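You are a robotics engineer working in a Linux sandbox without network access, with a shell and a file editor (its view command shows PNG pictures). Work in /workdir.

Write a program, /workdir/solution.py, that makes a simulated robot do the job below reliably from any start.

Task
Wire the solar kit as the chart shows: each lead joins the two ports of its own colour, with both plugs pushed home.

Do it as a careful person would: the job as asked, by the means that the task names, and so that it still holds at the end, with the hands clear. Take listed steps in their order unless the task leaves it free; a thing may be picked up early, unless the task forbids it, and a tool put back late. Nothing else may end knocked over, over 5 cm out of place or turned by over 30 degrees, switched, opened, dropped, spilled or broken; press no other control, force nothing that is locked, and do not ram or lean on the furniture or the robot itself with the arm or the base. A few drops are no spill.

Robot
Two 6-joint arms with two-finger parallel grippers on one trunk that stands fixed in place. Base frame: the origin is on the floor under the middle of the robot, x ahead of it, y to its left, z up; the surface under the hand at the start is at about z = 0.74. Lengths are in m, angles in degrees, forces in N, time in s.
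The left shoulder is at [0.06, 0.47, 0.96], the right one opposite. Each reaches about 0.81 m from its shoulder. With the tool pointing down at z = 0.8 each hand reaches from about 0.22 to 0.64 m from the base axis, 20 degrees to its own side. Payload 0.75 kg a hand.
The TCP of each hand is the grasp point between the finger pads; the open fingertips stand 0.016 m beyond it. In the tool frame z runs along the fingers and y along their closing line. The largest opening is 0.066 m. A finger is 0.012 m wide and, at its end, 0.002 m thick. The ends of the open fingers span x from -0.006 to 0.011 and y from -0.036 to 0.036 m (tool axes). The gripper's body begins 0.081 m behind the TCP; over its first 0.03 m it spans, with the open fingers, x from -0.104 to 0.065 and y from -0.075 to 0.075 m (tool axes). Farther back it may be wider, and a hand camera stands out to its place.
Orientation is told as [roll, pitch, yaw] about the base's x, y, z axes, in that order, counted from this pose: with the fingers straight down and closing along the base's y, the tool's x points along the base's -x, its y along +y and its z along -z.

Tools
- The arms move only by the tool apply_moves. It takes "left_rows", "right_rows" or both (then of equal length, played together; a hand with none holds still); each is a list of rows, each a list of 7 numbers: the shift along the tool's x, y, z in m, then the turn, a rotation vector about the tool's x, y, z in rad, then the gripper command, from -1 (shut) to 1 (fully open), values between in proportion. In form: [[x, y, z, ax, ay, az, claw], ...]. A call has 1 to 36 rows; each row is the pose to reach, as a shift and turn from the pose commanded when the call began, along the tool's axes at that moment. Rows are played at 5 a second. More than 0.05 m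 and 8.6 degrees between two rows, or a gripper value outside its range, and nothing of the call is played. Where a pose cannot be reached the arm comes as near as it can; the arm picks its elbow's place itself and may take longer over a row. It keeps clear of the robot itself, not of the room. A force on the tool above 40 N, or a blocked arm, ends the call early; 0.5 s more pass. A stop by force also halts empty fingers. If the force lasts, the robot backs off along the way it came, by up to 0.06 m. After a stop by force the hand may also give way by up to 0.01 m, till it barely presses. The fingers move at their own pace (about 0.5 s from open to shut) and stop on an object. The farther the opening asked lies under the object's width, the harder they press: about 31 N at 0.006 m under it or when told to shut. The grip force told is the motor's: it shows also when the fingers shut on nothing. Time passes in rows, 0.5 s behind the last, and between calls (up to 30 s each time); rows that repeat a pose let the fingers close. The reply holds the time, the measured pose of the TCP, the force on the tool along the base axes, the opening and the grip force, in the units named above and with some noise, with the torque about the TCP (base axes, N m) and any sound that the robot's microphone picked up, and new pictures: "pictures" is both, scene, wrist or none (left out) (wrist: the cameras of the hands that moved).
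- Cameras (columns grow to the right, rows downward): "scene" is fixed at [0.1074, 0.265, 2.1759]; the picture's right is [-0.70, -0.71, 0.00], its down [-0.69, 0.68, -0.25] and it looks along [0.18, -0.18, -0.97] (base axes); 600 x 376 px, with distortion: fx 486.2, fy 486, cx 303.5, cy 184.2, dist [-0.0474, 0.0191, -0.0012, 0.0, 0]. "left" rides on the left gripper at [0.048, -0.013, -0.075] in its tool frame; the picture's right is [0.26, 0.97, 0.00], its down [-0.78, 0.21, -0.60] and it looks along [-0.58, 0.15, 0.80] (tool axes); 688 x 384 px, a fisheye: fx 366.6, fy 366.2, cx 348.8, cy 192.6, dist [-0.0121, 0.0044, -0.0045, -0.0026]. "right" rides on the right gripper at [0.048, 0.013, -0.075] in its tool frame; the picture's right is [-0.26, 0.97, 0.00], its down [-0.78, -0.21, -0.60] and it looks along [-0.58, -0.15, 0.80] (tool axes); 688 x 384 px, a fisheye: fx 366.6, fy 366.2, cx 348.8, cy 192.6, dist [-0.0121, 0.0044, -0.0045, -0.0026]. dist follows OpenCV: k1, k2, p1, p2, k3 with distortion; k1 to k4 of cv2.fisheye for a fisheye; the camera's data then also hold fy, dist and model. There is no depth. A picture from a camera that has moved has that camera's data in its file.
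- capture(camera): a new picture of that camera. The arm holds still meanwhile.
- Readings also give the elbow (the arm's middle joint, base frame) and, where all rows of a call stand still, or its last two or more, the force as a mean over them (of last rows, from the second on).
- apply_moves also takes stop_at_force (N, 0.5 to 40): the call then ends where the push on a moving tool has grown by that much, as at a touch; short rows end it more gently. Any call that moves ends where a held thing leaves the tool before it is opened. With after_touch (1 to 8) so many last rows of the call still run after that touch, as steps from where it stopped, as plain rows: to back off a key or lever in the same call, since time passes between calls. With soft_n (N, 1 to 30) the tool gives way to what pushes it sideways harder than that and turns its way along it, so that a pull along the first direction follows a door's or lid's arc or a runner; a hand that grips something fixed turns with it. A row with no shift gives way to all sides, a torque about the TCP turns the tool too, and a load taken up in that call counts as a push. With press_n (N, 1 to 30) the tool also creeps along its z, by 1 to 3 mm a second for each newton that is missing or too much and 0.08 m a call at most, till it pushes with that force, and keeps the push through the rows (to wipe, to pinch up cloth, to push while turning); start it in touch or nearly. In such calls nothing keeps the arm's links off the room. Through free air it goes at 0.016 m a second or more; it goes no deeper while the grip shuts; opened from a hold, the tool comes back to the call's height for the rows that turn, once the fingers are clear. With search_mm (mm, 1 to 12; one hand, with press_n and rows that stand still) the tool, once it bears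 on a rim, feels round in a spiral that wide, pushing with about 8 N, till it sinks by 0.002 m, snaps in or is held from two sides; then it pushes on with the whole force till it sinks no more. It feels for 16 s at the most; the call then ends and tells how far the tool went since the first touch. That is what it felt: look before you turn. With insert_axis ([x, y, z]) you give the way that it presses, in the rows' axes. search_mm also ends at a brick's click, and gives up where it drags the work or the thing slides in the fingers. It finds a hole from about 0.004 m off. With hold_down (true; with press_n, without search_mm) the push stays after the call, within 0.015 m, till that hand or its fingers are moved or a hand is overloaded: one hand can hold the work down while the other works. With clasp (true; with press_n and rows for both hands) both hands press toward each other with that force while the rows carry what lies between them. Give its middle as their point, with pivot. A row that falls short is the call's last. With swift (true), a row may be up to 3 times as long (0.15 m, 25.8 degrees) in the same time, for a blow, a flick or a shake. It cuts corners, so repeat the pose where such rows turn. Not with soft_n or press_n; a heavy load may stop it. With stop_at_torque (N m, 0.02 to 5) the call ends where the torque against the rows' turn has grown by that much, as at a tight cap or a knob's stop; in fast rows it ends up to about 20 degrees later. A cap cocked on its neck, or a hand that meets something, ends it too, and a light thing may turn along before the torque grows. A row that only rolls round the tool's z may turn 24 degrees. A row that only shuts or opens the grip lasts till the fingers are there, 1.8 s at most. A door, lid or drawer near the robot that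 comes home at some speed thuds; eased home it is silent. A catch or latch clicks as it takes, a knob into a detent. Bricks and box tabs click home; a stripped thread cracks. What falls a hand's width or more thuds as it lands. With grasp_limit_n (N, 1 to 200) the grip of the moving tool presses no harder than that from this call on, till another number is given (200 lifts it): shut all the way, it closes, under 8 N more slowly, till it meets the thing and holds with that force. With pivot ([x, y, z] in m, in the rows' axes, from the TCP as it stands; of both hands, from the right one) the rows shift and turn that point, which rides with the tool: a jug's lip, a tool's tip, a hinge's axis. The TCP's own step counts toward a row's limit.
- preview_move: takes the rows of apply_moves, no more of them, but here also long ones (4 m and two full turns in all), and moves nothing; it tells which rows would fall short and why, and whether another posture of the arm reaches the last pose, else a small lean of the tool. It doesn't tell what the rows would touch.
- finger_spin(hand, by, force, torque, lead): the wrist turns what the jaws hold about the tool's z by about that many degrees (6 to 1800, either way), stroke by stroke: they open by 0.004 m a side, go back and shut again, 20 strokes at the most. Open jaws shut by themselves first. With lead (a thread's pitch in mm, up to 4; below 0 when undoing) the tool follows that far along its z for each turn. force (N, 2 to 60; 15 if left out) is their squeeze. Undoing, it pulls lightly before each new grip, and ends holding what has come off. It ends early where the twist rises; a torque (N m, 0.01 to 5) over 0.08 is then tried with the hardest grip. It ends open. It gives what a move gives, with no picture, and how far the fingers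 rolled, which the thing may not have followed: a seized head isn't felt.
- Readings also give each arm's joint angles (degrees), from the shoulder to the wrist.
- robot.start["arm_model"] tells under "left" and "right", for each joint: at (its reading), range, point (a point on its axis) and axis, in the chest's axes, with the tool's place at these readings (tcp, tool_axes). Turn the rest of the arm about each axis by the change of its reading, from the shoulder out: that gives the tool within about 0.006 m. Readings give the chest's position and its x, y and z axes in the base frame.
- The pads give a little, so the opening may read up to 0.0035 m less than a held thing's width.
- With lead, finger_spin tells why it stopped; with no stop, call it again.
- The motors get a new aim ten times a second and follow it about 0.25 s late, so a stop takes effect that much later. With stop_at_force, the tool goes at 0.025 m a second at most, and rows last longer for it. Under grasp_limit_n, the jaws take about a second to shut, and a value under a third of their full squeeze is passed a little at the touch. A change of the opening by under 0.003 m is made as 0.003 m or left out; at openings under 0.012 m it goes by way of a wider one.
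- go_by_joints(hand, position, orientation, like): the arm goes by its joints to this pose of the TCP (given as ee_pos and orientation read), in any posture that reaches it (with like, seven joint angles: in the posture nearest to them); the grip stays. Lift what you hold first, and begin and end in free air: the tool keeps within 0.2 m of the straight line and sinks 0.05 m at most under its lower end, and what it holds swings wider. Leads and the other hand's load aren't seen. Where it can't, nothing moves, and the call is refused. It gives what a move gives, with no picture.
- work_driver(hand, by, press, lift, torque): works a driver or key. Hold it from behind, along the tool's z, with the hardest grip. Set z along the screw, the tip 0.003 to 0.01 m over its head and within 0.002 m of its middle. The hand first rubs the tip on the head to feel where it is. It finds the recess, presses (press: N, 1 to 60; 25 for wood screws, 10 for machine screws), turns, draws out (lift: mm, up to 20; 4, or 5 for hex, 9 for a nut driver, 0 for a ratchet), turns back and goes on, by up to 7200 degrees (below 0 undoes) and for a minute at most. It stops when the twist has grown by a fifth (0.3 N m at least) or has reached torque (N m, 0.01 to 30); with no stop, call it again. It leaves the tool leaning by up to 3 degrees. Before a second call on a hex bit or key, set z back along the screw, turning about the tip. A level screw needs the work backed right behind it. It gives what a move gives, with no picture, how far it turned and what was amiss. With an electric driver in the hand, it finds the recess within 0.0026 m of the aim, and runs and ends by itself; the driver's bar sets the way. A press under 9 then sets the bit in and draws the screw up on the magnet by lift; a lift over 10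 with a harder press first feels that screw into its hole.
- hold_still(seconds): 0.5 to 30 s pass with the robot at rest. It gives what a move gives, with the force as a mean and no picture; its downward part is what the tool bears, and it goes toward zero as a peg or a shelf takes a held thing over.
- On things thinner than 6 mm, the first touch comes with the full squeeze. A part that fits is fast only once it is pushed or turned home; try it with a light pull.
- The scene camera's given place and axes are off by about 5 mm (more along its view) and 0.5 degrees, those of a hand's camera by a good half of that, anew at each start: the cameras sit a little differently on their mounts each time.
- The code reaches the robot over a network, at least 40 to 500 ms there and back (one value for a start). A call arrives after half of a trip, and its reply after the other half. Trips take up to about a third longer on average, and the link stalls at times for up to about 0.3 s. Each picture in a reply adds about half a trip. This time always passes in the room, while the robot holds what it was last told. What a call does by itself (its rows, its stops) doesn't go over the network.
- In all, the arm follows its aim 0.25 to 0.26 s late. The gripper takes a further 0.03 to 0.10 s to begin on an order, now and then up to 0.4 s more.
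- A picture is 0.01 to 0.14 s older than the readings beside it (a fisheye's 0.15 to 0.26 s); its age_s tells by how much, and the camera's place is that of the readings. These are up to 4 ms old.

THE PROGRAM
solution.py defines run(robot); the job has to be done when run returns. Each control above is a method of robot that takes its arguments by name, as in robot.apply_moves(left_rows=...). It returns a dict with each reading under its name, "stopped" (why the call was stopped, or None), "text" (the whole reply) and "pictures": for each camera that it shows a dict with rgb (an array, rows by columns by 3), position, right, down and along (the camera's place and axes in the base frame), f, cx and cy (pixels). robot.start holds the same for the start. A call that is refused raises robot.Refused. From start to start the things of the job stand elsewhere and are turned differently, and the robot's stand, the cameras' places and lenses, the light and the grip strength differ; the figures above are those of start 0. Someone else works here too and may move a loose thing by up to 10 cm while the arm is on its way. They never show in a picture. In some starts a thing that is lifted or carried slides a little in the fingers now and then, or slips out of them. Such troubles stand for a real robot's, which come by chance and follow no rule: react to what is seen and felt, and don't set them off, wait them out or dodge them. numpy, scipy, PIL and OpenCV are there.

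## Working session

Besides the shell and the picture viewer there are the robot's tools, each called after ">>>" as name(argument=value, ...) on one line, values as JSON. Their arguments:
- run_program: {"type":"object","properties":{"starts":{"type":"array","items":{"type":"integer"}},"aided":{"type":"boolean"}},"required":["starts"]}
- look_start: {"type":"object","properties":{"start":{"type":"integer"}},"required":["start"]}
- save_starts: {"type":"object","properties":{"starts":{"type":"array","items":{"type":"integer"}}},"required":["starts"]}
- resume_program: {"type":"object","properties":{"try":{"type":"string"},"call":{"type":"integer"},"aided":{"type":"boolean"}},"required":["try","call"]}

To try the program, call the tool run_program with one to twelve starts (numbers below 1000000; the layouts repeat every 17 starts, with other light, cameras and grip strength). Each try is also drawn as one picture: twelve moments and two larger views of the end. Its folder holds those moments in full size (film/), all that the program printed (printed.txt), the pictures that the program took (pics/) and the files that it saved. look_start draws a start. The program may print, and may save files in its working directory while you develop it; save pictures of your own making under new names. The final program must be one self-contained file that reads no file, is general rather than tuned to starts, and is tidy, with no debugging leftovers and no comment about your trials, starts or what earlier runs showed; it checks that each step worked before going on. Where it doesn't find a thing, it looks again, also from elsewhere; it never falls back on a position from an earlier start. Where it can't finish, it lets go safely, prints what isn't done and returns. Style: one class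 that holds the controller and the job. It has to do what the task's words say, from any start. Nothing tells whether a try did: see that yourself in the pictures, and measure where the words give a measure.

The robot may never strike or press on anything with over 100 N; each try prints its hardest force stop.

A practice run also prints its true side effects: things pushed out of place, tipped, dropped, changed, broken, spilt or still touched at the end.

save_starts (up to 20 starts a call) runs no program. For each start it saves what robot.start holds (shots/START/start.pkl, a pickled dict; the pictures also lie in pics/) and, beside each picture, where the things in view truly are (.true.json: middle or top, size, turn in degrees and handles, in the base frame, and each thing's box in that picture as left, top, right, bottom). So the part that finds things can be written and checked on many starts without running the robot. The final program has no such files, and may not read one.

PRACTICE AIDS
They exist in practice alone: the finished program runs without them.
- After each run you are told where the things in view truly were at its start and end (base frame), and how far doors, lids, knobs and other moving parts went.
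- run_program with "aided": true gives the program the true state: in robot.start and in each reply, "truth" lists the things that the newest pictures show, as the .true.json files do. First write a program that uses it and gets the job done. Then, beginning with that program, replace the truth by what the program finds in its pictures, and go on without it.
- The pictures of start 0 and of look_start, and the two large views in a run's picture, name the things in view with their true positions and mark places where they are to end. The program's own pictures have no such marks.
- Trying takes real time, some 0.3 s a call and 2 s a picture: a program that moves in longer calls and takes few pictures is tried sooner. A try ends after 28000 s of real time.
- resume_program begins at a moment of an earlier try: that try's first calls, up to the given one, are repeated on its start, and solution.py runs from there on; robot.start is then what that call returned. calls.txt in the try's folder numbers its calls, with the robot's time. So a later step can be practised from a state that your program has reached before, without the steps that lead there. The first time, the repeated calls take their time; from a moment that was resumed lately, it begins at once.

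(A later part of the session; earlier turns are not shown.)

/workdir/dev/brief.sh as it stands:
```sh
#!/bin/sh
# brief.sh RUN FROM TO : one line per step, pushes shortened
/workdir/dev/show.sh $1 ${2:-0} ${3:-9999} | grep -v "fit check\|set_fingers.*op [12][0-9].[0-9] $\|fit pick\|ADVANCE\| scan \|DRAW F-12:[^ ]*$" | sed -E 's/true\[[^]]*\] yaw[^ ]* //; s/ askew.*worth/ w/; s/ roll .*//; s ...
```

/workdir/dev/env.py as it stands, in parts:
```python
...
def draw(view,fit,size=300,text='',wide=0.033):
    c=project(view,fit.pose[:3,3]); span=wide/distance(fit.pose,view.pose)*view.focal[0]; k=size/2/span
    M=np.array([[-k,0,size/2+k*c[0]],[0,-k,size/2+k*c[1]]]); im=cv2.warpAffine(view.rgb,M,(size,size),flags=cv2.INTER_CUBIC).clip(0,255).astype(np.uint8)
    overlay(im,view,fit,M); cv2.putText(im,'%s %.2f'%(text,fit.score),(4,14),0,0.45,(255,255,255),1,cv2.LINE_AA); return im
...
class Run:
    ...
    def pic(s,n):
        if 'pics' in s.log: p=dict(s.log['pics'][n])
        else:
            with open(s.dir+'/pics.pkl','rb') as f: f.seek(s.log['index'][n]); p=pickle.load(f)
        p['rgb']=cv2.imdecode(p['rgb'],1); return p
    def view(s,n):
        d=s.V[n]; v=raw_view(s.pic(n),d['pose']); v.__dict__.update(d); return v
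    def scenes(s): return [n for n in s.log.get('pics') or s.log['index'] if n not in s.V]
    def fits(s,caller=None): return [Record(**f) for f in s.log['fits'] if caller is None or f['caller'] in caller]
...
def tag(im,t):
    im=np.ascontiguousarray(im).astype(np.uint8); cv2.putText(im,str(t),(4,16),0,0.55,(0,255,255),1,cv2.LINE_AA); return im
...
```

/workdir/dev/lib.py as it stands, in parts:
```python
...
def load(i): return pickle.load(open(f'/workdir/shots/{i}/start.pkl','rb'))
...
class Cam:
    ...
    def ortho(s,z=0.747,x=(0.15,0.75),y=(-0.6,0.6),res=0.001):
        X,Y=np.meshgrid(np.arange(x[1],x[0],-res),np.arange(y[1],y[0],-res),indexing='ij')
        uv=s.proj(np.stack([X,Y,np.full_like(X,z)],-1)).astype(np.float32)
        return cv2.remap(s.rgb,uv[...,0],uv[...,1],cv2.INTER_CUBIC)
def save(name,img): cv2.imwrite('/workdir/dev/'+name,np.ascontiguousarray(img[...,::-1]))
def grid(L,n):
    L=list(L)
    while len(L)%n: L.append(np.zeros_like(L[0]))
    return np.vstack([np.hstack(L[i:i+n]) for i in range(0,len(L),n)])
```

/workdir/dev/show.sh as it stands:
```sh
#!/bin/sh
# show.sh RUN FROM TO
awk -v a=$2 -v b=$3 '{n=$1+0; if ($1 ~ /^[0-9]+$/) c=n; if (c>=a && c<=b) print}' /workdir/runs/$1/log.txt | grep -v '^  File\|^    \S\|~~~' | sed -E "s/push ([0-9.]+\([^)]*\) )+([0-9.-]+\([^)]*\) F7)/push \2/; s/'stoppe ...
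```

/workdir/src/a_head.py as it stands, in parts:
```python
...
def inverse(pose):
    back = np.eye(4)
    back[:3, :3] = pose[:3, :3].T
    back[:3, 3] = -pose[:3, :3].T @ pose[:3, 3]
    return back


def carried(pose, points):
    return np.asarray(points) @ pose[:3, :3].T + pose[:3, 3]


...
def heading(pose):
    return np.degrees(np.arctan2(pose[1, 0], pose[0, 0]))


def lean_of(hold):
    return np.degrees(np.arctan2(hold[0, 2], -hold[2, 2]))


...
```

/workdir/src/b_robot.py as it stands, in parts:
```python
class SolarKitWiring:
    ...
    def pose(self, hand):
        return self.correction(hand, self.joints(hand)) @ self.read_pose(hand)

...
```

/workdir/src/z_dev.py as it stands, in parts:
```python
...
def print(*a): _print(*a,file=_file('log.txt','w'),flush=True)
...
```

```bash
cd /workdir && grep -n -B8 -A8 search_mm dev/x1.py | cut -c1-220 | head -60; cut -c1-330 runs/008_start3/printed.txt | tail -40
```

```text
9-    # free-air hysteresis of each joint
10-    for j in range(6):
11-        for d in (0.5,1,1.5,0.5,0,-0.5,-1,-1.5,-0.5,0):
12-            cmd(q0+np.radians(d)*np.eye(6)[j]*(0.6 if j in (0,) else 1)); say(w,hand,port,'j%d %+.1f'%(j,d))
13-    at=lambda back: w.home(port)@frame((-back,0,0))@held.hold
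14-    w.lag[hand]=gap(w.aim[hand],w.read_pose(hand))
15-    for b in (0.04,0.03,0.022,0.014): w.move({hand:[at(b)]},pace=0.004,rest=2); say(w,hand,port,'at %.0f'%(b*1000)); w.lag[hand]+=0.5*gap(w.goal[hand],w.pose(hand))*(b<0.035)
16-    axis=(w.pose(hand)[:3,:3].T@w.face[:3,0]).tolist()
17:    w.play({hand:[w.aim[hand]]*10},press_n=15,search_mm=4,insert_axis=axis); say(w,hand,port,'search'); print(w.reading['t'])
18-    w.look(hand)
 30 j2 -1.0    tip [-9.84 -1.73  0.02] [0.3 0.6 0.5] dq [ 0.13 -0.22 -0.26 -0.52 -0.23  0.1 ] F [-2.6, 3.7, 0.7] [0.1, 0.12, 0.18] 12.9 
 31 j2 -1.5    tip [-8.12 -4.62  3.3 ] [0.1 0.4 0.2] dq [ 0.14 -0.28 -0.05 -0.74 -0.27  0.68] F [-5.7, 7.8, 0.9] [0.2, -0.07, 0.11] 12.9 
 32 j2 -0.5    tip [-8.91 -3.36  1.68] [0.1 0.3 0.4] dq [ 0.09 -0.25  0.49 -0.28 -0.15 -0.06] F [3.9, -4.1, 0.1] [-0.21, 0.1, -0.04] 12.9 
 33 j2 +0.0    tip [-11.52  -1.01  -3.  ] [0.6 0.7 0.1] dq [ 0.08 -0.2   0.1  -0.2   0.19  0.03] F [4.5, -7.0, -0.5] [0.2, 0.04, 0.22] 12.9 
 34 j3 +0.5    tip [-12.99  -0.74  -4.99] [0.5 1.1 0.2] dq [ 0.06 -0.25 -0.   -0.15  0.22  0.1 ] F [2.8, -3.9, -0.6] [0.04, -0.07, -0.03] 12.9 
 35 j3 +1.0    tip [-14.12  -0.01  -5.46] [0.5 1.7 0.8] dq [ 0.05 -0.32  0.4  -0.7  -0.42  0.55] F [-6.8, 10.3, 1.5] [-0.18, -0.13, -0.24] 12.9 
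 36 j3 +1.5    tip [-14.05  -0.72  -5.35] [0.1 1.7 1. ] dq [ 0.06 -0.31  0.41 -0.23 -0.21  0.12] F [2.3, -4.3, 0.4] [0.25, -0.03, 0.12] 12.9 
 37 j3 +0.5    tip [-12.57  -0.47  -4.19] [0.3 1.1 0.6] dq [ 0.08 -0.23  0.15 -0.27  0.04 -0.16] F [-1.6, 2.0, 1.4] [0.03, 0.04, 0.08] 12.9 
 38 j3 +0.0    tip [-12.55  -0.67  -4.18] [0.6 1.1 0.3] dq [ 0.07 -0.25  0.2  -0.78  0.01  0.3 ] F [-2.7, 4.6, 0.2] [-0.17, 0.0, -0.1] 12.9 
 39 j3 -0.5    tip [-11.42  -0.73  -3.  ] [0.9 0.7 0.1] dq [ 0.06 -0.29  0.29 -0.75 -0.09  0.32] F [3.2, -4.3, 1.0] [0.04, 0.11, 0.17] 12.9 
 40 j3 -1.0    tip [-9.96 -0.56 -1.82] [ 1.2  0.3 -0.3] dq [ 0.1  -0.28  0.28 -0.68 -0.04  0.4 ] F [2.2, -4.1, -0.6] [0.07, 0.09, 0.17] 12.9 
 41 j3 -1.5    tip [-8.99 -0.68 -0.79] [ 1.6 -0.2 -0.6] dq [ 0.06 -0.29  0.22 -0.41 -0.03  0.3 ] F [2.2, -3.7, -0.2] [0.1, 0.15, 0.22] 12.9 
 42 j3 -0.5    tip [-10.36  -0.41  -2.23] [ 1.1  0.3 -0.1] dq [ 0.07 -0.28  0.2  -0.12 -0.04  0.14] F [-0.7, 0.8, 1.4] [0.07, -0.05, -0.14] 12.9 
 43 j3 +0.0    tip [-11.9    1.23  -3.73] [1.1 0.9 0.5] dq [ 0.08 -0.29  0.25 -0.47 -0.49  0.32] F [-6.0, 9.9, 1.0] [-0.16, -0.1, -0.31] 12.9 
 44 j4 +0.5    tip [-12.19   1.87  -4.45] [1.1 0.9 0.6] dq [ 0.08 -0.28  0.07 -0.35  0.05  0.07] F [5.1, -7.8, -1.0] [0.16, 0.14, 0.2] 12.9 
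 45 j4 +1.0    tip [-12.38   2.68  -4.66] [1.3 0.9 0.7] dq [ 0.06 -0.28  0.03 -0.31  0.37  0.01] F [4.5, -4.5, -2.7] [-0.23, 0.04, -0.18] 12.9 
 46 j4 +1.5    tip [-12.99   5.5   -5.62] [1.7 1.1 1.1] dq [ 0.09 -0.27 -0.09 -0.47  0.35  0.08] F [1.8, -2.1, -1.3] [-0.16, 0.02, -0.18] 12.9 
 47 j4 +0.5    tip [-13.1    3.93  -5.55] [1.4 1.  0.9] dq [ 0.04 -0.28 -0.11 -0.34 -0.33 -0.14] F [0.1, -0.3, -0.3] [0.17, 0.12, 0.3] 12.9 
 48 j4 +0.0    tip [-13.43   2.64  -5.87] [1.1 1.1 0.7] dq [ 0.05 -0.23 -0.22 -0.45 -0.38 -0.09] F [-2.0, 2.2, -0.6] [0.34, -0.06, 0.2] 12.9 
 49 j4 -0.5    tip [-12.19  -1.16  -4.56] [0.5 0.8 0. ] dq [ 0.07 -0.27 -0.04 -0.19 -0.09 -0.1 ] F [0.9, -2.7, 0.6] [0.15, 0.09, 0.3] 12.9 
 50 j4 -1.0    tip [-12.37  -3.11  -4.78] [ 0.1  0.9 -0.3] dq [ 0.09 -0.25 -0.07 -0.36 -0.04 -0.05] F [1.3, -3.4, -0.5] [0.32, -0.07, 0.17] 12.9 
 51 j4 -1.5    tip [-12.72  -5.07  -4.97] [-0.2  1.  -0.7] dq [ 0.08 -0.25 -0.06 -0.54 -0.09  0.15] F [1.2, -3.0, -1.4] [0.27, -0.05, 0.15] 12.9 
 52 j4 -0.5    tip [-12.62  -0.78  -4.96] [0.7 1.  0.1] dq [ 0.07 -0.29  0.04 -0.5  -0.27  0.22] F [-4.3, 8.0, 1.6] [-0.26, -0.03, -0.21] 12.9 
 53 j4 +0.0    tip [-12.61  -0.8   -4.95] [0.7 1.  0.1] dq [ 0.07 -0.29  0.04 -0.5   0.23  0.22] F [3.4, -6.3, -1.8] [0.01, 0.05, 0.18] 12.9 
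 54 j5 +0.5    tip [-12.88   0.38  -5.08] [0.8 1.  0.3] dq [ 0.06 -0.24 -0.08 -0.44  0.04  0.48] F [-3.8, 4.4, -0.8] [-0.15, -0.11, -0.29] 12.9 
 55 j5 +1.0    tip [-12.78   0.41  -4.99] [0.3 1.1 0.8] dq [ 0.07 -0.25 -0.04 -0.48  0.04  0.35] F [-4.9, 8.8, 0.9] [-0.16, -0.1, -0.2] 12.9 
 56 j5 +1.5    tip [-12.27   0.62  -4.53] [-0.3  0.9  1.6] dq [ 0.05 -0.28  0.02 -0.22 -0.03 -0.31] F [1.5, -2.4, 0.1] [-0.02, 0.09, 0.11] 12.9 
 57 j5 +0.5    tip [-12.15   0.51  -4.4 ] [0.5 0.9 0.7] dq [ 0.06 -0.3   0.07 -0.23 -0.1  -0.07] F [-1.7, 3.3, 0.2] [-0.25, -0.03, -0.17] 12.9 
 58 j5 +0.0    tip [-12.14   0.42  -4.29] [0.9 0.8 0.4] dq [ 0.04 -0.31  0.11 -0.24 -0.17 -0.03] F [-1.1, 2.4, -0.3] [-0.21, -0.11, -0.24] 12.9 
 59 j5 -0.5    tip [-12.14   0.37  -4.28] [1.1 0.8 0.2] dq [ 0.04 -0.31  0.11 -0.23 -0.17 -0.31] F [1.7, -1.6, -0.7] [-0.14, 0.05, -0.02] 12.9 
 60 j5 -1.0    tip [-12.12   0.22  -4.36] [ 1.4  0.8 -0.2] dq [ 0.05 -0.29  0.04 -0.18 -0.08 -0.34] F [-2.6, 3.9, 0.2] [-0.12, -0.02, -0.14] 12.9 
 61 j5 -1.5    tip [-12.13   0.13  -4.29] [ 1.8  0.9 -0.6] dq [ 0.06 -0.3   0.13 -0.34 -0.17 -0.15] F [-2.3, 3.0, 0.5] [-0.2, -0.09, -0.22] 12.9 
 62 j5 -0.5    tip [-12.34   0.28  -4.41] [ 1.4  0.9 -0.1] dq [ 0.04 -0.31  0.12 -0.36 -0.2   0.25] F [2.4, -2.6, -1.9] [0.0, -0.12, -0.16] 12.9 
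 63 j5 +0.0    tip [-12.43   0.29  -4.5 ] [ 1.4  0.9 -0.1] dq [ 0.03 -0.31  0.1  -0.35 -0.19  0.72] F [-0.3, 2.0, -0.6] [0.01, -0.08, -0.14] 12.9 
 64 at 40      tip [-31.43   3.49 -11.92] [0.6 0.7 0.7] dq [ 0.17 -1.62  0.51 -0.66 -0.37  0.46] F [10.2, -14.9, -7.7] [0.18, 0.08, 0.27] 12.9 
 65 at 30      tip [-24.38   3.02  -6.84] [0.5 0.4 0.4] dq [-0.13 -0.65 -0.48 -0.22 -0.33 -0.02] F [-2.8, 2.3, -2.7] [0.26, -0.1, 0.12] 12.9 
 66 at 22      tip [-12.26  -2.54   6.67] [-0.6 -0.3  0. ] dq [-0.1   0.08 -0.04 -0.44 -0.28  0.36] F [-6.3, 7.2, 3.6] [0.14, -0.02, 0.12] 12.9 
 67 at 14      tip [-4.44 -0.83  3.93] [-0.6 -0.4  0.1] dq [-0.1   0.28 -0.49  0.19  0.03 -0.52] F [-8.2, 10.4, 4.0] [0.29, -0.04, 0.13] 12.9 
 68 search     tip [  0.27 -12.95  -7.4 ] [ 0.1  0.9 -3.6] dq [ 0.45 -2.16  2.86 -2.98  1.69  5.95] F [2.9, -18.8, -5.7] [0.12, 0.16, 0.11] 12.9 ['the left tool went since the first touch: [0.0003, -0.0066, -0.008]']
258.4
```

```bash
cd /workdir && dev/brief.sh 014_start6 | grep -v "hold \|INSERT" | cut -c1-130
```

```text
Fri Jan 1 21:19:49 2027
 21 28 CAL 46 [528.1 0. 782. ] -0.09 yel383/4 red275/4 whi184/2 yel107/3 red71/4 whi34/3 ora-2/4 gre-38/2 blu-74/3 pur-110/4 ora-1
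 34 47 PICK left yel(463,245,-15)1.00/0.00 lean 44 w 22.0
 55 82 push 7.2(-0.5,0.2) F23:-2.4(1.4,0.0)[31][snap']
 58 85 WIRED yellow
 61 88 PICK left yel(480,294,26)0.92/0.00 lean 44 w 20.5
 81 119 push 6.2(-0.1,-0.1) F20:-3.3(0.9,-0.3)[30][snap']
 84 123 WIRED yellow
 87 125 PICK right blu(398,-251,14)0.82/0.00 lean 44 w 22.0
107 160 push 6.7(1.1,0.3) F20:-3.0(-1.1,-0.6)[27][snap']
110 163 WIRED blue
113 167 PICK right blu(402,-297,-37)0.93/0.00 lean 47 w 21.6
134 198 push 5.6(-0.4,1.1) F16:4.1(-0.3,0.9)[33]
149 219 push 6.7(1.2,-0.7) F16:2.3(-1.4,0.2)[37]
165 240 push 5.9(-0.5,-1.5) F16:-3.5(-0.6,-0.5)[29][snap']
168 244 WIRED blue
172 253 PICK left whi(420,34,-2)1.00/0.00 lean 44 w 22.0
193 288 push 7.3(-1.3,-0.4) F20:-2.2(1.3,-0.4)[30][snap']
196 292 WIRED white
200 300 PICK left whi(419,-23,-41)1.00/0.00 lean 35 w 20.6
221 336 push 7.9(-1.7,-0.1) F20:-0.8(0.8,-0.5)[31][snap']
224 339 WIRED white
227 342 PICK right ora(433,-356,14)0.98/0.00 lean 40 w 17.1
248 378 push 7.2(2.0,-0.2) F20:-1.4(-0.8,1.0)[27][snap']
251 381 WIRED orange
254 385 PICK right ora(451,-403,-43)1.00/0.00 lean 44 w 20.5
273 418 push 7.5(-0.1,-1.1) F16:-0.9(-1.0,0.0)[25][snap']
276 421 WIRED orange
281 429 PICK right red(480,-90,11)1.00/0.17 lean 44 w 10.0
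287 440 LAY right [380. 20.] 0
298 456 PICK left red(395,44,50)0.86/0.26 lean 40 w 14.7
the red plug is not squarely in the fingers
314 485 PICK left red(349,55,63)0.95/0.01 lean 40 w 13.1
the red plug is not squarely in the fingers
333 522 PICK left red(328,54,80)0.98/0.00 lean 26 w 6.2
the red plug is not squarely in the fingers
351 556 PICK left red(319,52,85)1.00/0.00 lean 13 w 5.4
the red plug is not squarely in the fingers
369 589 PICK left red(313,52,89)1.00/0.00 lean 13 w 5.4
the red plug is not squarely in the fingers
387 623 PICK left red(314,53,89)1.00/0.02 lean 13 w 5.4
the red plug is not squarely in the fingers
405 656 PICK left red(317,54,87)1.00/0.00 lean 13 w 5.4
the red plug is not squarely in the fingers
423 690 PICK left red(314,54,89)1.00/0.00 lean 13 w 5.4
the red plug is not squarely in the fingers
435 710 PICK right pur(403,92,5)1.00/0.00 lean 44 w 11.9
443 727 travel r P[375. -28. 863.] miss[ -49. -482.1 18.9] F[ -6. -10. 1.] op 13.0 [STOP 40 N ']
the right hand was stopped on its way
452 743 PICK right pur(392,124,20)1.00/0.00 lean 47 w 11.9
472 778 push 6.2(-0.7,-1.1) F16:5.5(-0.8,-2.4)[32]
488 800 push 6.0(1.2,0.1) F20:3.3(0.5,-0.9)[37]
the purple plug sits badly in the fingers
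503 824 PICK right pur(359,-56,100)1.00/0.13 lean 44 w 22.0
522 860 push 6.0(0.5,0.8) F16:4.8(-0.4,0.4)[30]
539 884 push 5.8(-0.4,-0.2) F23:-4.5(-1.2,-2.4)[33][snap']
544 890 WIRED purple
547 895 PICK right pur(313,-454,-80)1.00/0.02 lean 44 w 20.5
566 926 push 9.8(1.5,-2.9) F16:9.7(1.3,-2.8)[29]
581 945 push 5.9(0.7,0.1) F16:5.2(0.6,-0.8)[32]
597 967 push 5.8(-1.0,-0.3) F20:3.7(-1.5,-1.9)[35]
the purple plug sits badly in the fingers
608 984 PICK right pur(375,-481,-67)1.00/0.02 lean 44 w 20.5
628 1016 push 6.0(0.2,-0.4) F20:-4.1(-0.5,-0.0)[34][snap']
631 1021 WIRED purple
637 1032 PICK left gre(438,430,-0)1.00/0.00 lean 35 w 5.1
646 1056 TOW left -200 [ 330.6 -174.3 860.8] -60
646 1056 LAY left [360. -45.] 0
660 1080 PICK right gre(354,-25,-60)1.00/0.03 lean -44 w 7.0
667 1096 TOW right -200 [ 369.8 -195.3 871.3] 0
667 1096 LAY right [ 340. -270.] -40
680 1117 PICK right gre(336,-281,-64)1.00/0.02 lean 44 w 22.0
699 1148 push 5.5(0.4,-0.0) F16:4.5(-0.2,-0.3)[34]
715 1169 push 4.8(-1.8,0.1) F20:-4.4(-4.4,-1.1)[3][STOP 40 N ']
the green plug sits badly in the fingers
729 1192 PICK right gre(381,45,49)0.91/0.22 lean 44 w 18.3
737 1209 travel r P[404. -37. 852.] miss[ 33.7 -220.4 -53.4] F[ 7. 2. -6.] op 1.8 [STOP 42 N ']
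the right hand was stopped on its way
750 1226 PICK right gre(383,-255,-66)1.00/0.21 lean 44 w 22.0
the green plug sits badly in the fingers
772 1264 PICK right gre(361,-255,-57)1.00/0.06 lean 44 w 22.0
the green plug sits badly in the fingers
794 1303 PICK right gre(358,-259,-59)0.98/0.08 lean 44 w 22.0
802 1323 TOW right -658 [ 362.9 -521.8 866.1] 1
816 1346 push 6.7(0.9,-0.7) F20:4.1(0.9,-1.2)[4][STOP 40 N ']
831 1369 push 6.2(-1.4,0.8) F16:2.5(-2.9,-0.5)[34]
849 1393 push 6.8(1.1,0.5) F23:1.5(-0.4,-0.7)[6][STOP 40 N ']
853 1396 STARTED green
Traceback (most recent call last):
<run_path>._Abort

854 1396 CAL 59 [528.1 0. 781.9] -0.16 yel383/5 red275/4 whi183/2 yel106/3 red70/5 whi34/4 ora-2/6 gre-38/4 blu-74/4 pur-110/4 ora
Fri Jan 1 21:59:21 2027 cpu 81 wired 10
```

```bash
cd /workdir && cat > dev/t.py <<'E'
exec(open('/workdir/dev/env.py').read())
L=[]
for name,ns in (('014_start5',(42,92,122,137,181,696,817,891)),('014_start1',(95,110,170,279,546,612,740,881))):
    R=Run(name)
    for f in R.fits(['measure_hold']):
        if f.n in ns: L.append(draw(R.view(f.n),f,380,'%s:%d'%(name[-1],f.n),0.028))
save('o.png',grid(L,4))
E
python dev/t.py
```

```text
(no output)
```

View /workdir/dev/o.png

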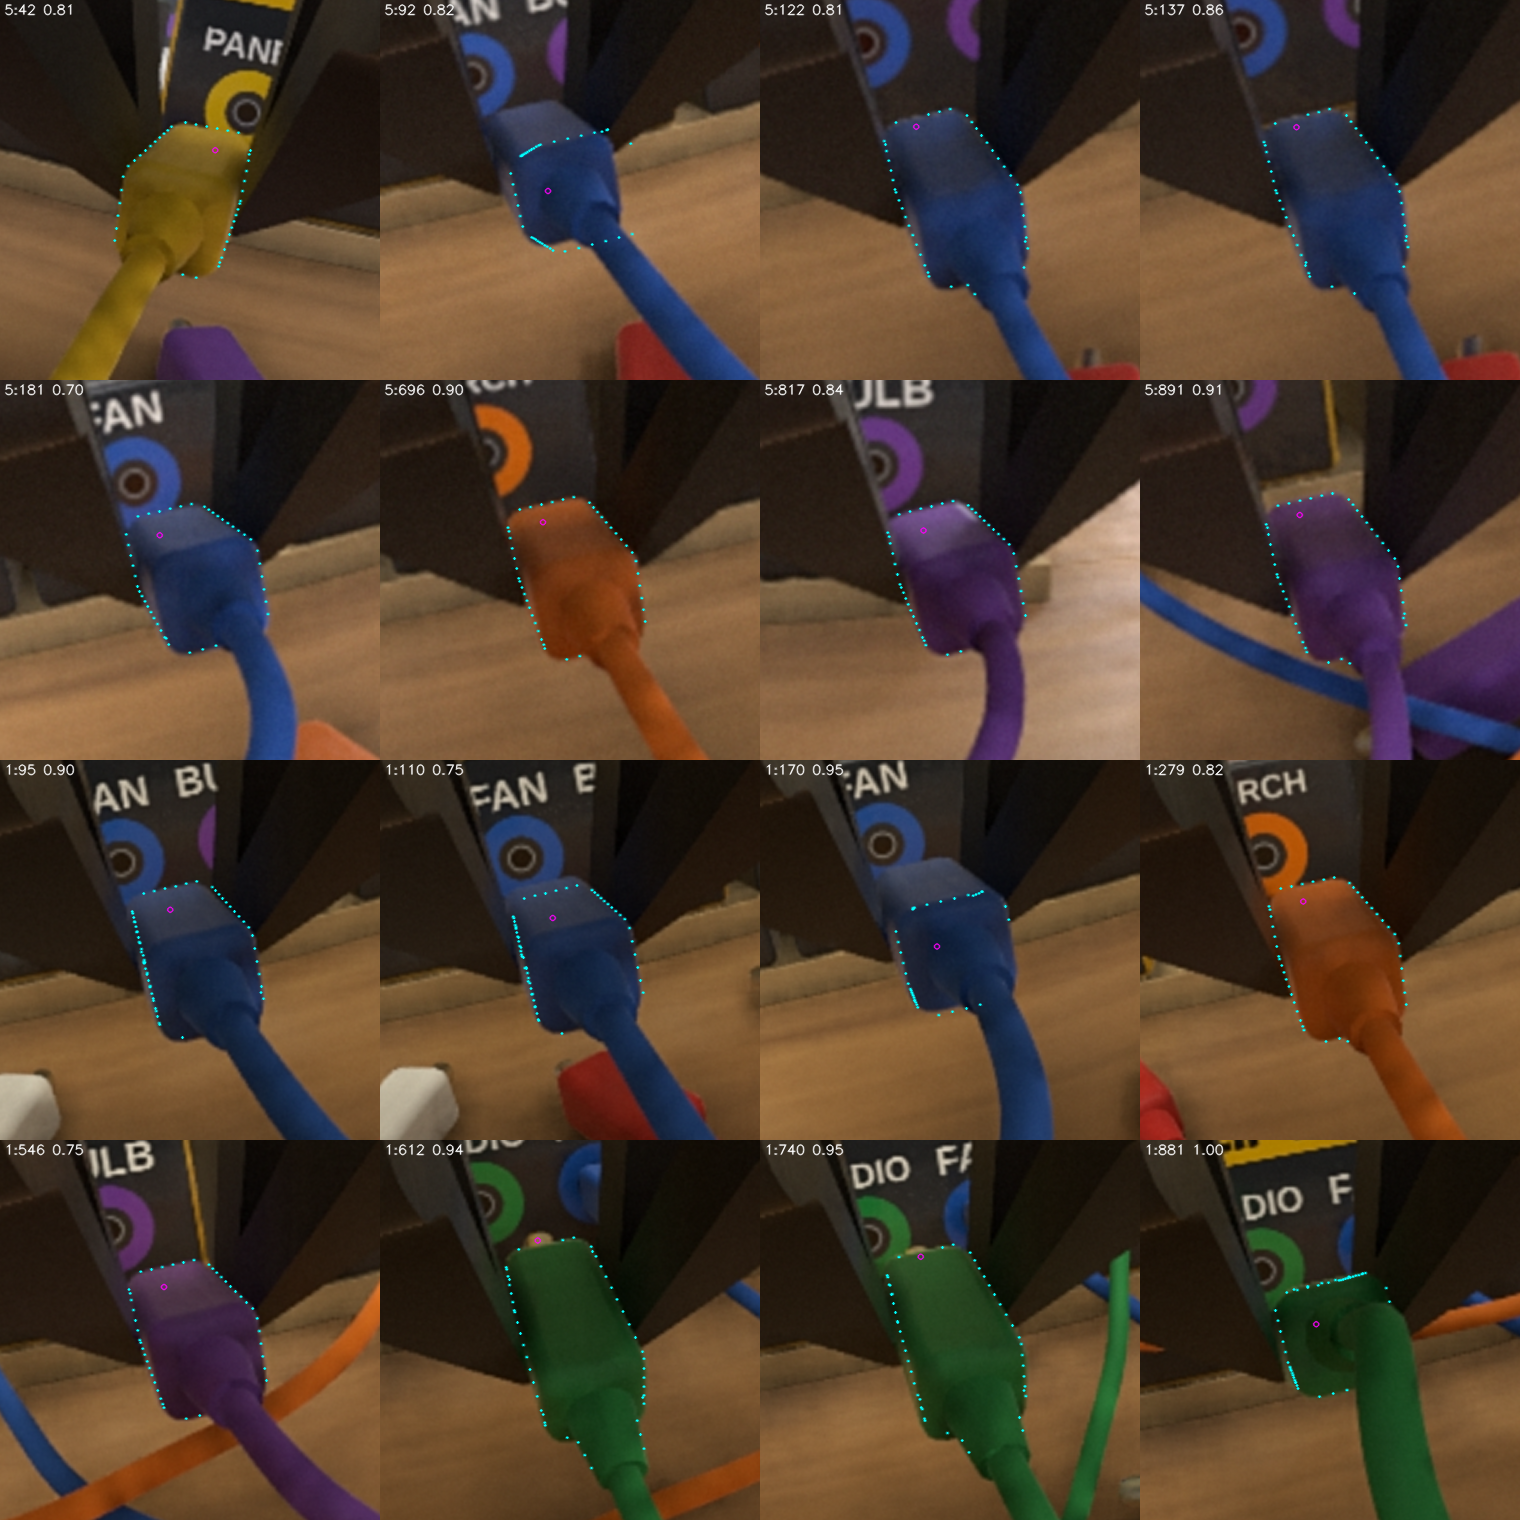

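```bash
cd /workdir && cat > dev/attempts.py <<'E'
exec(open('/workdir/dev/env.py').read())
import re
TY={'yellow':(385,108.3),'red':(277,72.3),'white':(184.6,36),'orange':(0,-174.7),'green':(-36.2,-254.6)}
for name in sys.argv[1:]:
    R=Run(name); lines=open(R.dir+'/log.txt').read().split('\n'); port=None; last=None
    F={f.n:f for f in R.fits(['measure_hold'])}
    for l in lines:
        m=re.match(r' *(\d+) +\d+ INSERT (\w+) (\w+) (-?\d+)',l)
        if m: hand,colour,port=m[2],m[3],int(m[4])
        m=re.match(r' *(\d+) +fit measure_hold',l)
        if m: last=int(m[1])
        m=re.match(r' *(\d+) +\d+ +push (\d.*)',l)
        if m and colour in TY:
            f=F[last]; d=R.V[last]; T=[t for t in R.pic(last)['truth'] if t['name']==colour+' plug']
            if not T: continue
            t=min(T,key=lambda t:np.linalg.norm(t['centre']-f.pose[:3,3])); face=d['face']
            est=carried(face,(0,port/1000,0)); true=np.array([0.534,min(TY[colour],key=lambda y:abs(y-port))/1000,0.782])
            e=((t['centre']-f.pose[:3,3])-(true-est))*1000
            pitch=np.degrees(np.arcsin(f.pose[2,0])); dp=(t['tilt']-90)-pitch; dy=(t['yaw']-heading(f.pose))%180-90+heading(face)
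            tr=re.findall(r'(F\d+:)?(-?[\d.]+)\((-?[\d.]+),(-?[\d.]+)\)',m[2]); first=[x for x in tr if not x[0]][-1]; end=[x for x in tr if x[0] and x[0]!='F0:'][-1]
            tip=e[1:]+25*np.radians([dy,dp]); lean=lean_of(inverse(f.pose)@d['tool'])
            print('%s %4d %s %s %4d lean %2.0f e%s dpitch %+3.0f dyaw %+3.0f | true tip at contact (%4.1f,%4.1f) end %s%5.1f (%4.1f,%4.1f) %s'%(name[-2:],last,hand[0],colour[:3],port,lean,np.array2string(e,precision=1,formatter={'float':'{:4.1f}'.format}),dp,dy,*(tip+np.array(first[2:],float)),end[0],float(end[1])-e[0],*(tip+np.array(end[2:],float)),'SNAP' if 'snap' in l else ''))
E
python dev/attempts.py 014_start0 014_start1 014_start5 014_start6
```

```text
t0   63 l yel  386 lean 44 e[ 0.4 -0.8  0.5] dpitch  -0 dyaw  +0 | true tip at contact (-1.0,-0.4) end F16:  0.2 ( 0.4, 1.3) SNAP
t0   88 l yel  109 lean 44 e[-0.6 -1.5  0.1] dpitch  -0 dyaw  +1 | true tip at contact (-0.8,-0.4) end F23: -1.7 (-1.2, 0.2) SNAP
t0  243 l whi  186 lean 44 e[ 0.4 -0.6  0.7] dpitch  +0 dyaw  -0 | true tip at contact (-1.5, 0.3) end F20: -1.3 ( 0.6, 2.5) SNAP
t0  306 l whi   37 lean 44 e[ 0.1 -0.4  0.7] dpitch  +0 dyaw  -0 | true tip at contact (-2.1, 0.2) end F16: -1.9 ( 0.6, 1.4) SNAP
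t0  331 l whi  186 lean 55 e[-0.3 -0.2  0.5] dpitch  -1 dyaw  +1 | true tip at contact ( 0.0,-0.8) end F16:  0.3 ( 1.4, 1.0) SNAP
t0  359 r ora -174 lean 34 e[-0.5 -0.6  1.3] dpitch  -0 dyaw  +0 | true tip at contact ( 0.9, 1.1) end F23:  0.5 (-0.6, 1.6) 
t0  400 r ora    1 lean 43 e[-0.9 -0.3  0.5] dpitch  -1 dyaw  +0 | true tip at contact ( 0.3,-0.8) end F16: -1.6 (-1.4, 0.1) SNAP
t0  426 l red  279 lean 44 e[-1.0 -0.2  1.0] dpitch  -0 dyaw  +0 | true tip at contact (-0.6,-0.2) end F16:  0.3 ( 0.8, 1.0) SNAP
t0  465 l red   73 lean 60 e[-1.0 -1.9  1.6] dpitch  +4 dyaw  -4 | true tip at contact (-3.3, 3.2) end F20: -0.2 ( 0.2, 2.5) SNAP
t0  640 r gre -254 lean 43 e[-2.3 -0.6  1.3] dpitch  -1 dyaw  +0 | true tip at contact ( 0.2, 1.4) end F23:  0.3 (-0.5, 2.5) 
t0  658 r gre -254 lean 51 e[-3.4  0.5  1.1] dpitch  -1 dyaw  +3 | true tip at contact ( 0.4, 0.1) end F23:  0.2 (-0.7, 0.5) SNAP
t0  698 r gre  -35 lean 42 e[-3.2  0.7  1.2] dpitch  -2 dyaw  +4 | true tip at contact ( 2.4,-0.2) end F23:  0.6 ( 1.1, 0.2) 
t0  736 r gre  -35 lean 36 e[-2.1  0.5  1.2] dpitch  +1 dyaw  +2 | true tip at contact ( 1.2, 2.3) end F16:  0.1 (-0.7, 0.4) SNAP
t1   42 l yel  384 lean 44 e[ 0.4 -0.3 -0.2] dpitch  +1 dyaw  +1 | true tip at contact (-0.7,-0.4) end F20: -0.9 ( 1.0, 0.5) SNAP
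t1   68 l yel  107 lean 44 e[-0.8 -0.5  0.4] dpitch  +0 dyaw  +1 | true tip at contact (-1.7, 0.1) end F20:  0.2 (-0.2, 0.5) SNAP
t1  225 l whi  184 lean 44 e[ 0.0 -0.4 -0.4] dpitch  +0 dyaw  +0 | true tip at contact (-1.1,-0.9) end F20: -0.3 ( 0.3, 0.2) SNAP
t1  253 l whi   35 lean 45 e[ 0.4 -0.1 -0.6] dpitch  +1 dyaw  -0 | true tip at contact (-1.5,-0.5) end F16:  0.0 ( 0.1,-0.3) SNAP
t1  279 r ora -176 lean 39 e[-0.3 -0.2  0.9] dpitch  -1 dyaw  +0 | true tip at contact ( 0.1,-0.4) end F20: -0.1 ( 0.2, 0.9) SNAP
t1  305 r ora   -1 lean 43 e[-1.2  0.0  0.8] dpitch  -1 dyaw  -0 | true tip at contact (-0.8,-0.1) end F20: -1.2 (-0.2,-0.1) SNAP
t1  349 l red  276 lean 40 e[-0.7 -0.3  0.2] dpitch  -0 dyaw  +1 | true tip at contact (-0.9, 0.2) end F16: -0.4 ( 1.1, 0.3) SNAP
t1  413 l red   71 lean 45 e[-2.4 -0.8  0.5] dpitch  -1 dyaw  +0 | true tip at contact (-1.3, 0.8) end F16: -0.3 ( 0.3,-0.1) SNAP
t1  471 l red  276 lean 42 e[-2.1 -0.3 -0.6] dpitch  +0 dyaw +39 | true tip at contact (15.9,-0.6) end F16: -0.5 (16.8, 0.4) SNAP
t1  612 r gre  -37 lean 19 e[-2.4 -0.1  1.2] dpitch  +1 dyaw  +1 | true tip at contact ( 1.1, 1.3) end F16:  8.0 ( 1.0, 1.0) 
t1  628 r gre  -37 lean 17 e[-1.4 -0.1  2.4] dpitch  -1 dyaw  +0 | true tip at contact (-0.4, 2.3) end F16:  7.4 (-0.4, 1.2) 
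t1  643 r gre  -37 lean 19 e[-0.9 -0.1  2.5] dpitch  +2 dyaw  -0 | true tip at contact ( 1.3, 4.4) end F20:  8.2 ( 1.7, 4.1) 
t1  659 r gre  -37 lean 17 e[-0.8  0.5  2.3] dpitch  +0 dyaw  +1 | true tip at contact ( 1.2, 0.8) end F20:  6.2 ( 1.2, 0.6) 
t1  678 r gre  -37 lean 18 e[-0.8 -0.0  1.9] dpitch  +2 dyaw  +1 | true tip at contact (-0.6, 2.6) end F20:  7.5 (-0.8, 2.2) 
t1  694 r gre  -37 lean 17 e[-2.0  0.1  1.9] dpitch  +1 dyaw  +0 | true tip at contact (-0.9, 2.9) end F20:  8.9 (-0.7, 2.7) 
t1  740 r gre  -37 lean 29 e[-2.9  0.6  1.1] dpitch  +2 dyaw  +1 | true tip at contact ( 1.4, 1.7) end F16:  8.3 ( 0.4, 2.0) 
t1  757 r gre  -37 lean 29 e[-1.4  0.3  2.1] dpitch  +2 dyaw  +1 | true tip at contact (-0.6, 3.3) end F16:  7.4 ( 0.4, 2.2) 
t1  773 r gre  -37 lean 28 e[-1.7 -0.3  2.2] dpitch  +1 dyaw  +1 | true tip at contact ( 2.3, 1.5) end F16:  8.5 ( 2.2, 1.3) 
t1  788 r gre  -37 lean 28 e[-1.2  0.2  1.7] dpitch  +1 dyaw  +1 | true tip at contact ( 2.9, 3.7) end F12:  8.2 ( 3.1, 3.4) 
t1  802 r gre  -37 lean 28 e[-1.6  0.4  1.8] dpitch  +0 dyaw  +1 | true tip at contact ( 1.1,-1.0) end F23:  1.0 ( 0.4,-0.2) 
t1  822 r gre  -37 lean 20 e[-2.2  0.5  2.7] dpitch  -1 dyaw  -0 | true tip at contact ( 1.1, 3.3) end F23:  8.6 ( 1.5, 3.0) 
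t1  881 r gre  -37 lean 58 e[-2.3  1.2  0.4] dpitch  -4 dyaw -87 | true tip at contact (-36.8,-2.1) end F16:  9.0 (-36.6,-2.3) 
t1  896 r gre  -37 lean 57 e[-1.9  0.9 -0.8] dpitch  -6 dyaw +84 | true tip at contact (37.3,-2.9) end F16:  8.6 (37.8,-3.3) 
t1  913 r gre  -37 lean 57 e[-1.5  0.4 -1.1] dpitch  -6 dyaw +82 | true tip at contact (35.2,-3.2) end F16:  8.2 (36.0,-3.6) 
t1  928 r gre  -37 lean 57 e[-2.0  0.5 -0.4] dpitch  -6 dyaw +83 | true tip at contact (40.1,-3.0) end F20:  8.9 (41.1,-3.5) 
t1  944 r gre  -37 lean 57 e[-2.2  0.7 -0.7] dpitch  -5 dyaw +83 | true tip at contact (36.9,-5.6) end F16:  8.5 (37.2,-5.1) 
t1  960 r gre  -37 lean 57 e[-1.7  0.5 -1.2] dpitch  -6 dyaw +83 | true tip at contact (38.6,-0.7) end F20:  7.9 (40.2,-1.6) 
t1  987 r gre -256 lean 56 e[ 4.4 -0.2 -1.4] dpitch  -6 dyaw -90 | true tip at contact (-37.9,-7.4) end F16:  7.5 (-36.6,-9.1) 
t1 1002 r gre -256 lean 52 e[-1.2 -1.1 -0.2] dpitch  -1 dyaw -67 | true tip at contact (-28.8, 0.2) end F16: -0.5 (-28.1,-0.2) SNAP
t1 1054 r gre  -37 lean 61 e[ 5.5  1.5  4.5] dpitch +23 dyaw  +2 | true tip at contact ( 7.3,12.7) end F16:  4.7 ( 7.3,12.8) 
t1 1069 r gre  -37 lean 38 e[-2.0 -0.1  0.3] dpitch  -0 dyaw  -0 | true tip at contact ( 1.2,-0.3) end F16:  4.2 (-0.4,-0.8) 
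t5   42 l yel  113 lean 43 e[-0.2  0.3  0.6] dpitch  -1 dyaw  +1 | true tip at contact (-1.2,-0.1) end F16: -1.0 ( 0.5, 0.1) SNAP
t5   67 l yel  390 lean 42 e[-1.4  0.6  0.7] dpitch  -1 dyaw  +1 | true tip at contact ( 0.1,-0.2) end F16: -0.1 ( 0.9, 0.7) SNAP
t5  432 l whi  190 lean 44 e[ 0.0  1.3  0.3] dpitch  -0 dyaw  -0 | true tip at contact ( 0.5,-0.6) end F20: -1.2 ( 1.6, 0.3) SNAP
t5  458 l whi   41 lean 44 e[ 0.8  0.6  0.1] dpitch  +1 dyaw  +0 | true tip at contact (-0.5,-0.7) end F16: -1.3 ( 1.2, 0.5) SNAP
t5  486 l red  282 lean 43 e[-2.9  0.6  0.8] dpitch  -1 dyaw  -1 | true tip at contact (-0.3, 0.1) end F23:  2.7 ( 0.8, 1.4) 
t5  504 l red  282 lean 50 e[-1.8  0.7  0.5] dpitch  -0 dyaw  +0 | true tip at contact ( 1.2, 1.3) end F23: -0.5 ( 1.3, 0.9) SNAP
t5  531 l red   77 lean 55 e[-1.3  0.2  2.1] dpitch  +7 dyaw  -2 | true tip at contact (-1.3, 5.3) end F16:  8.1 (-3.6, 5.2) 
t5  546 l red   77 lean 55 e[-1.0 -0.2  1.1] dpitch  +8 dyaw  -2 | true tip at contact (-2.2, 4.3) end F16:  8.6 (-2.3, 4.0) 
t5  561 l red   77 lean 55 e[-0.8 -0.2  2.1] dpitch  +8 dyaw  -3 | true tip at contact (-2.5, 5.6) end F20:  7.9 (-2.6, 5.4) 
t5  577 l red   77 lean 56 e[-0.6  0.2  2.6] dpitch +13 dyaw  -2 | true tip at contact (-0.8, 7.6) end F20:  8.1 (-0.9, 7.3) 
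t5  593 l red   77 lean 56 e[-1.1 -0.5  2.9] dpitch +13 dyaw  -2 | true tip at contact (-1.4, 8.4) end F23:  8.0 (-1.7, 8.3) 
t5  610 l red   77 lean 56 e[-0.6 -0.3  3.1] dpitch +13 dyaw  -3 | true tip at contact (-0.7, 9.4) end F20:  7.4 (-0.8, 8.6) 
t5  637 l red   77 lean 63 e[-1.9  0.2  2.3] dpitch +10 dyaw  -2 | true tip at contact (-0.4, 7.9) end F16:  7.4 (-1.8, 7.3) 
t5  653 l red   77 lean 65 e[-1.4  0.4  2.8] dpitch +12 dyaw  -2 | true tip at contact (-1.2, 7.4) end F16:  7.9 (-1.9, 6.7) 
t5  668 l red   77 lean 53 e[-1.2  0.6 -0.6] dpitch  -1 dyaw  -1 | true tip at contact (-0.3,-1.4) end F16:  0.5 ( 1.4,-1.4) SNAP
t5  696 r ora -170 lean 40 e[-2.3  1.2  0.9] dpitch  +0 dyaw  +0 | true tip at contact ( 1.9, 0.6) end F16:  0.6 ( 1.2, 0.3) SNAP
t5  721 r ora    5 lean 43 e[-2.2  1.5  0.4] dpitch  -0 dyaw  +0 | true tip at contact ( 2.3, 0.5) end F20: -0.8 ( 1.4, 0.2) SNAP
t5 1024 r gre -250 lean 58 e[-3.1  2.4  2.3] dpitch  +4 dyaw  +4 | true tip at contact ( 3.6, 4.5) end F16:  7.8 ( 3.8, 3.6) 
t5 1039 r gre -250 lean 58 e[-2.3  2.3  1.1] dpitch  +5 dyaw  +5 | true tip at contact ( 5.2, 2.9) end F16:  7.4 ( 6.3, 2.1) 
t5 1054 r gre -250 lean 52 e[-3.3  2.0 -0.3] dpitch  -1 dyaw  +4 | true tip at contact ( 4.2,-0.6) end F16:  7.7 ( 4.3,-1.4) 
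t5 1071 r gre -250 lean 61 e[-3.5  2.0  2.7] dpitch  +9 dyaw  +6 | true tip at contact ( 2.9, 5.0) end F20:  7.4 ( 3.6, 5.1) 
t6   42 l yel  107 lean 44 e[-0.8 -0.9  0.1] dpitch  -0 dyaw  +0 | true tip at contact (-1.2, 0.1) end F23: -1.6 ( 0.7,-0.1) SNAP
t6   69 l yel  383 lean 43 e[-2.0 -1.3  1.1] dpitch  -1 dyaw  +1 | true tip at contact (-1.0, 0.5) end F20: -1.3 ( 0.0, 0.3) SNAP
t6  181 l whi  183 lean 44 e[-1.1 -0.5 -0.0] dpitch  +0 dyaw  -1 | true tip at contact (-2.1,-0.4) end F20: -1.1 ( 0.5,-0.4) SNAP
t6  209 l whi   34 lean 35 e[-0.5 -0.7 -0.1] dpitch  -0 dyaw  +1 | true tip at contact (-2.2,-0.3) end F20: -0.3 ( 0.3,-0.7) SNAP
t6  236 r ora -177 lean 40 e[-0.5  0.5 -0.2] dpitch  -0 dyaw  -0 | true tip at contact ( 2.3,-0.6) end F20: -0.9 (-0.5, 0.6) SNAP
t6  262 r ora   -2 lean 44 e[-0.4  0.2  0.7] dpitch  -0 dyaw  -0 | true tip at contact ( 0.1,-0.5) end F16: -0.5 (-0.8, 0.6) SNAP
t6  688 r gre -258 lean 65 e[ 0.6  0.3  5.6] dpitch +26 dyaw  +1 | true tip at contact ( 1.1,16.8) end F16:  3.9 ( 0.5,16.5) 
t6  703 r gre -258 lean 66 e[-8.0  2.2  6.6] dpitch +26 dyaw  +1 | true tip at contact ( 0.8,18.0) end F20:  3.6 (-1.8,16.8) 
t6  804 r gre  -38 lean 61 e[-0.5  1.6  5.6] dpitch +22 dyaw  +2 | true tip at contact ( 3.3,14.5) end F20:  4.6 ( 3.3,14.0) 
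t6  820 r gre  -38 lean 62 e[-3.0  2.1  3.7] dpitch +25 dyaw  +3 | true tip at contact ( 2.2,15.3) end F16:  5.5 ( 0.7,14.0) 
t6  836 r gre  -38 lean 35 e[-1.6  1.2  0.3] dpitch  +0 dyaw  +1 | true tip at contact ( 2.9, 0.9) end F23:  3.1 ( 1.4,-0.3) 
```

```bash
cd /workdir && cat > dev/scenes.py <<'E'
# scenes.py RUN n1 n2 ... : ortho scene pictures nearest to these calls
exec(open('/workdir/dev/env.py').read())
R=Run(sys.argv[1]); S=R.scenes(); L=[]
for a in sys.argv[2:]:
    n=min(S,key=lambda s:abs(s-int(a))); L.append(tag(Cam(R.pic(n)).ortho(x=(0.17,0.58),y=(-0.56,0.56),res=0.0015),n))
save('o.png',grid(L,2))
E
python dev/scenes.py 014_start5 32 420 448 473 521 737 752 770 804 972
```

```text
(no output)
```

View /workdir/dev/o.png

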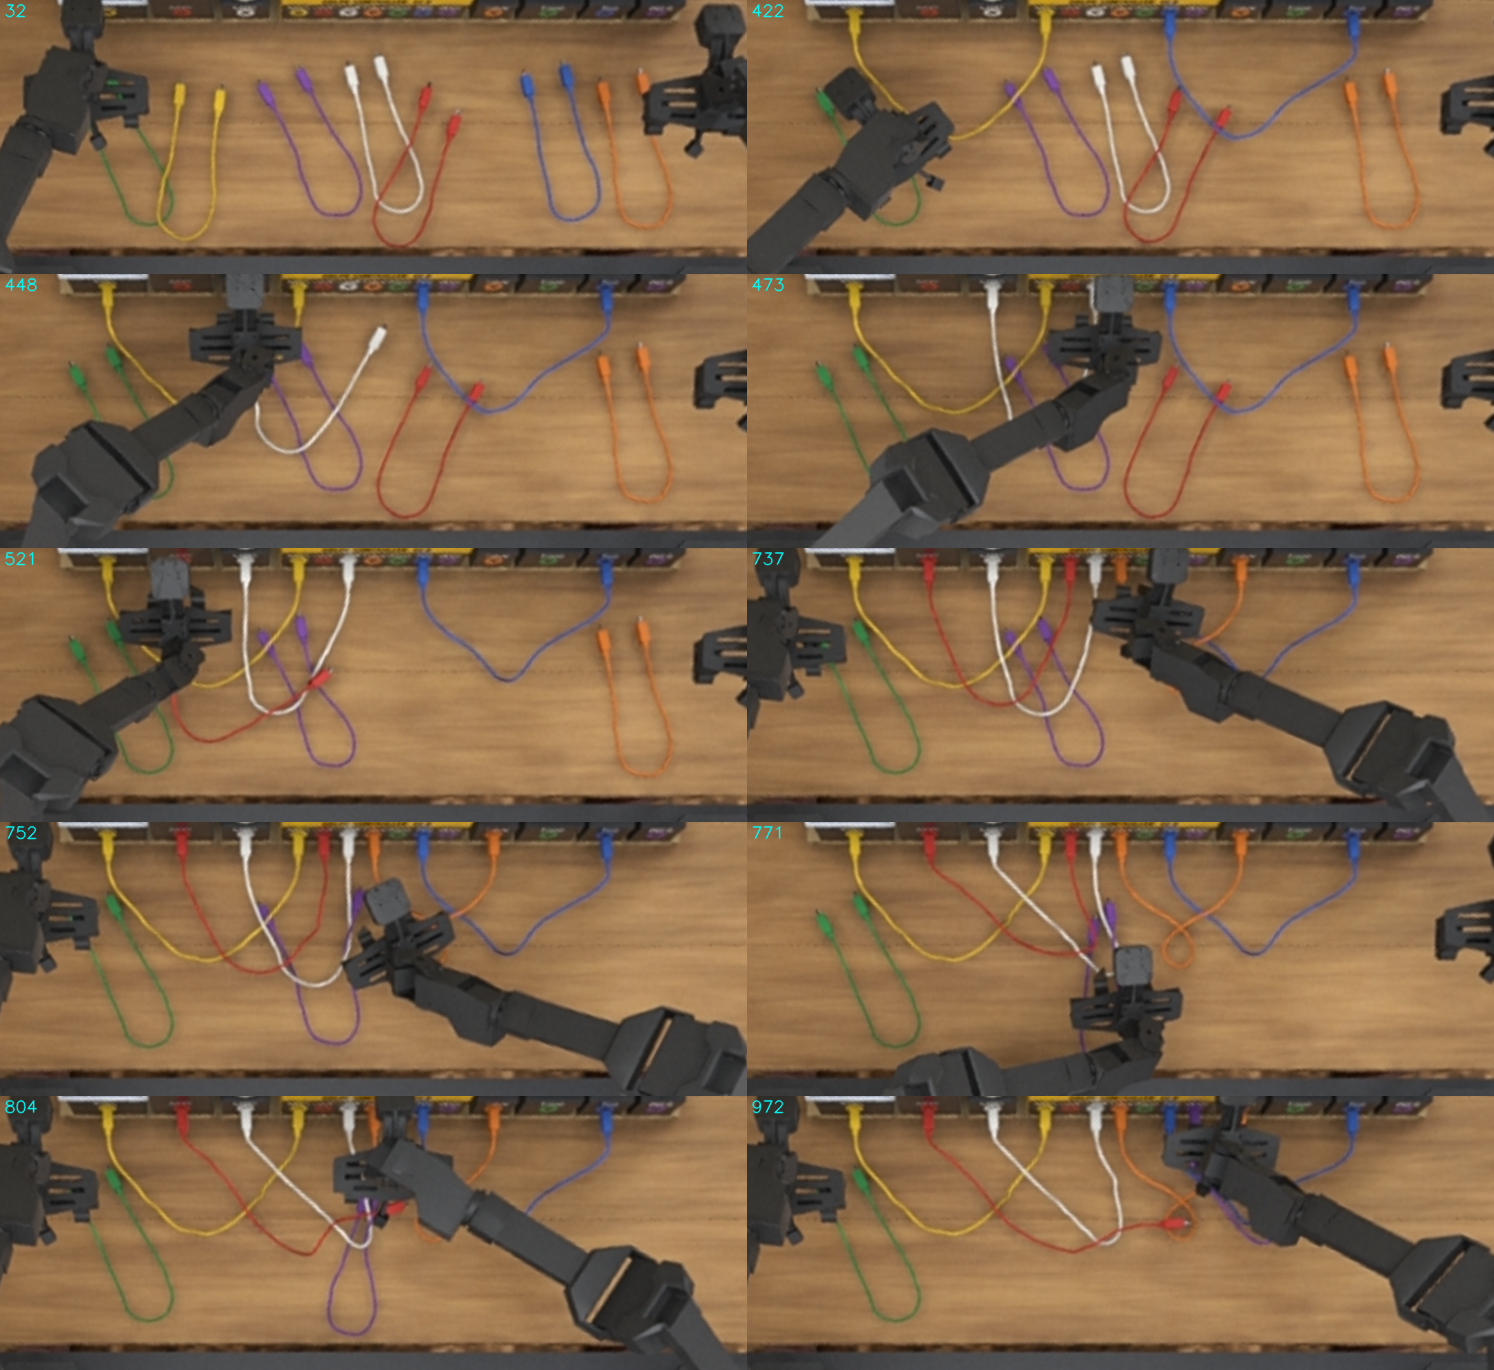

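```bash
cd /workdir && cat > dev/t.py <<'E'
exec(open('/workdir/dev/env.py').read())
L=[tag(Cam(load(i)['pictures']['scene']).ortho(x=(0.12,0.62),y=(-0.75,0.75),res=0.0025),i) for i in range(17)]
save('o.png',grid(L,3))
E
python dev/t.py
```

```text
(no output)
```

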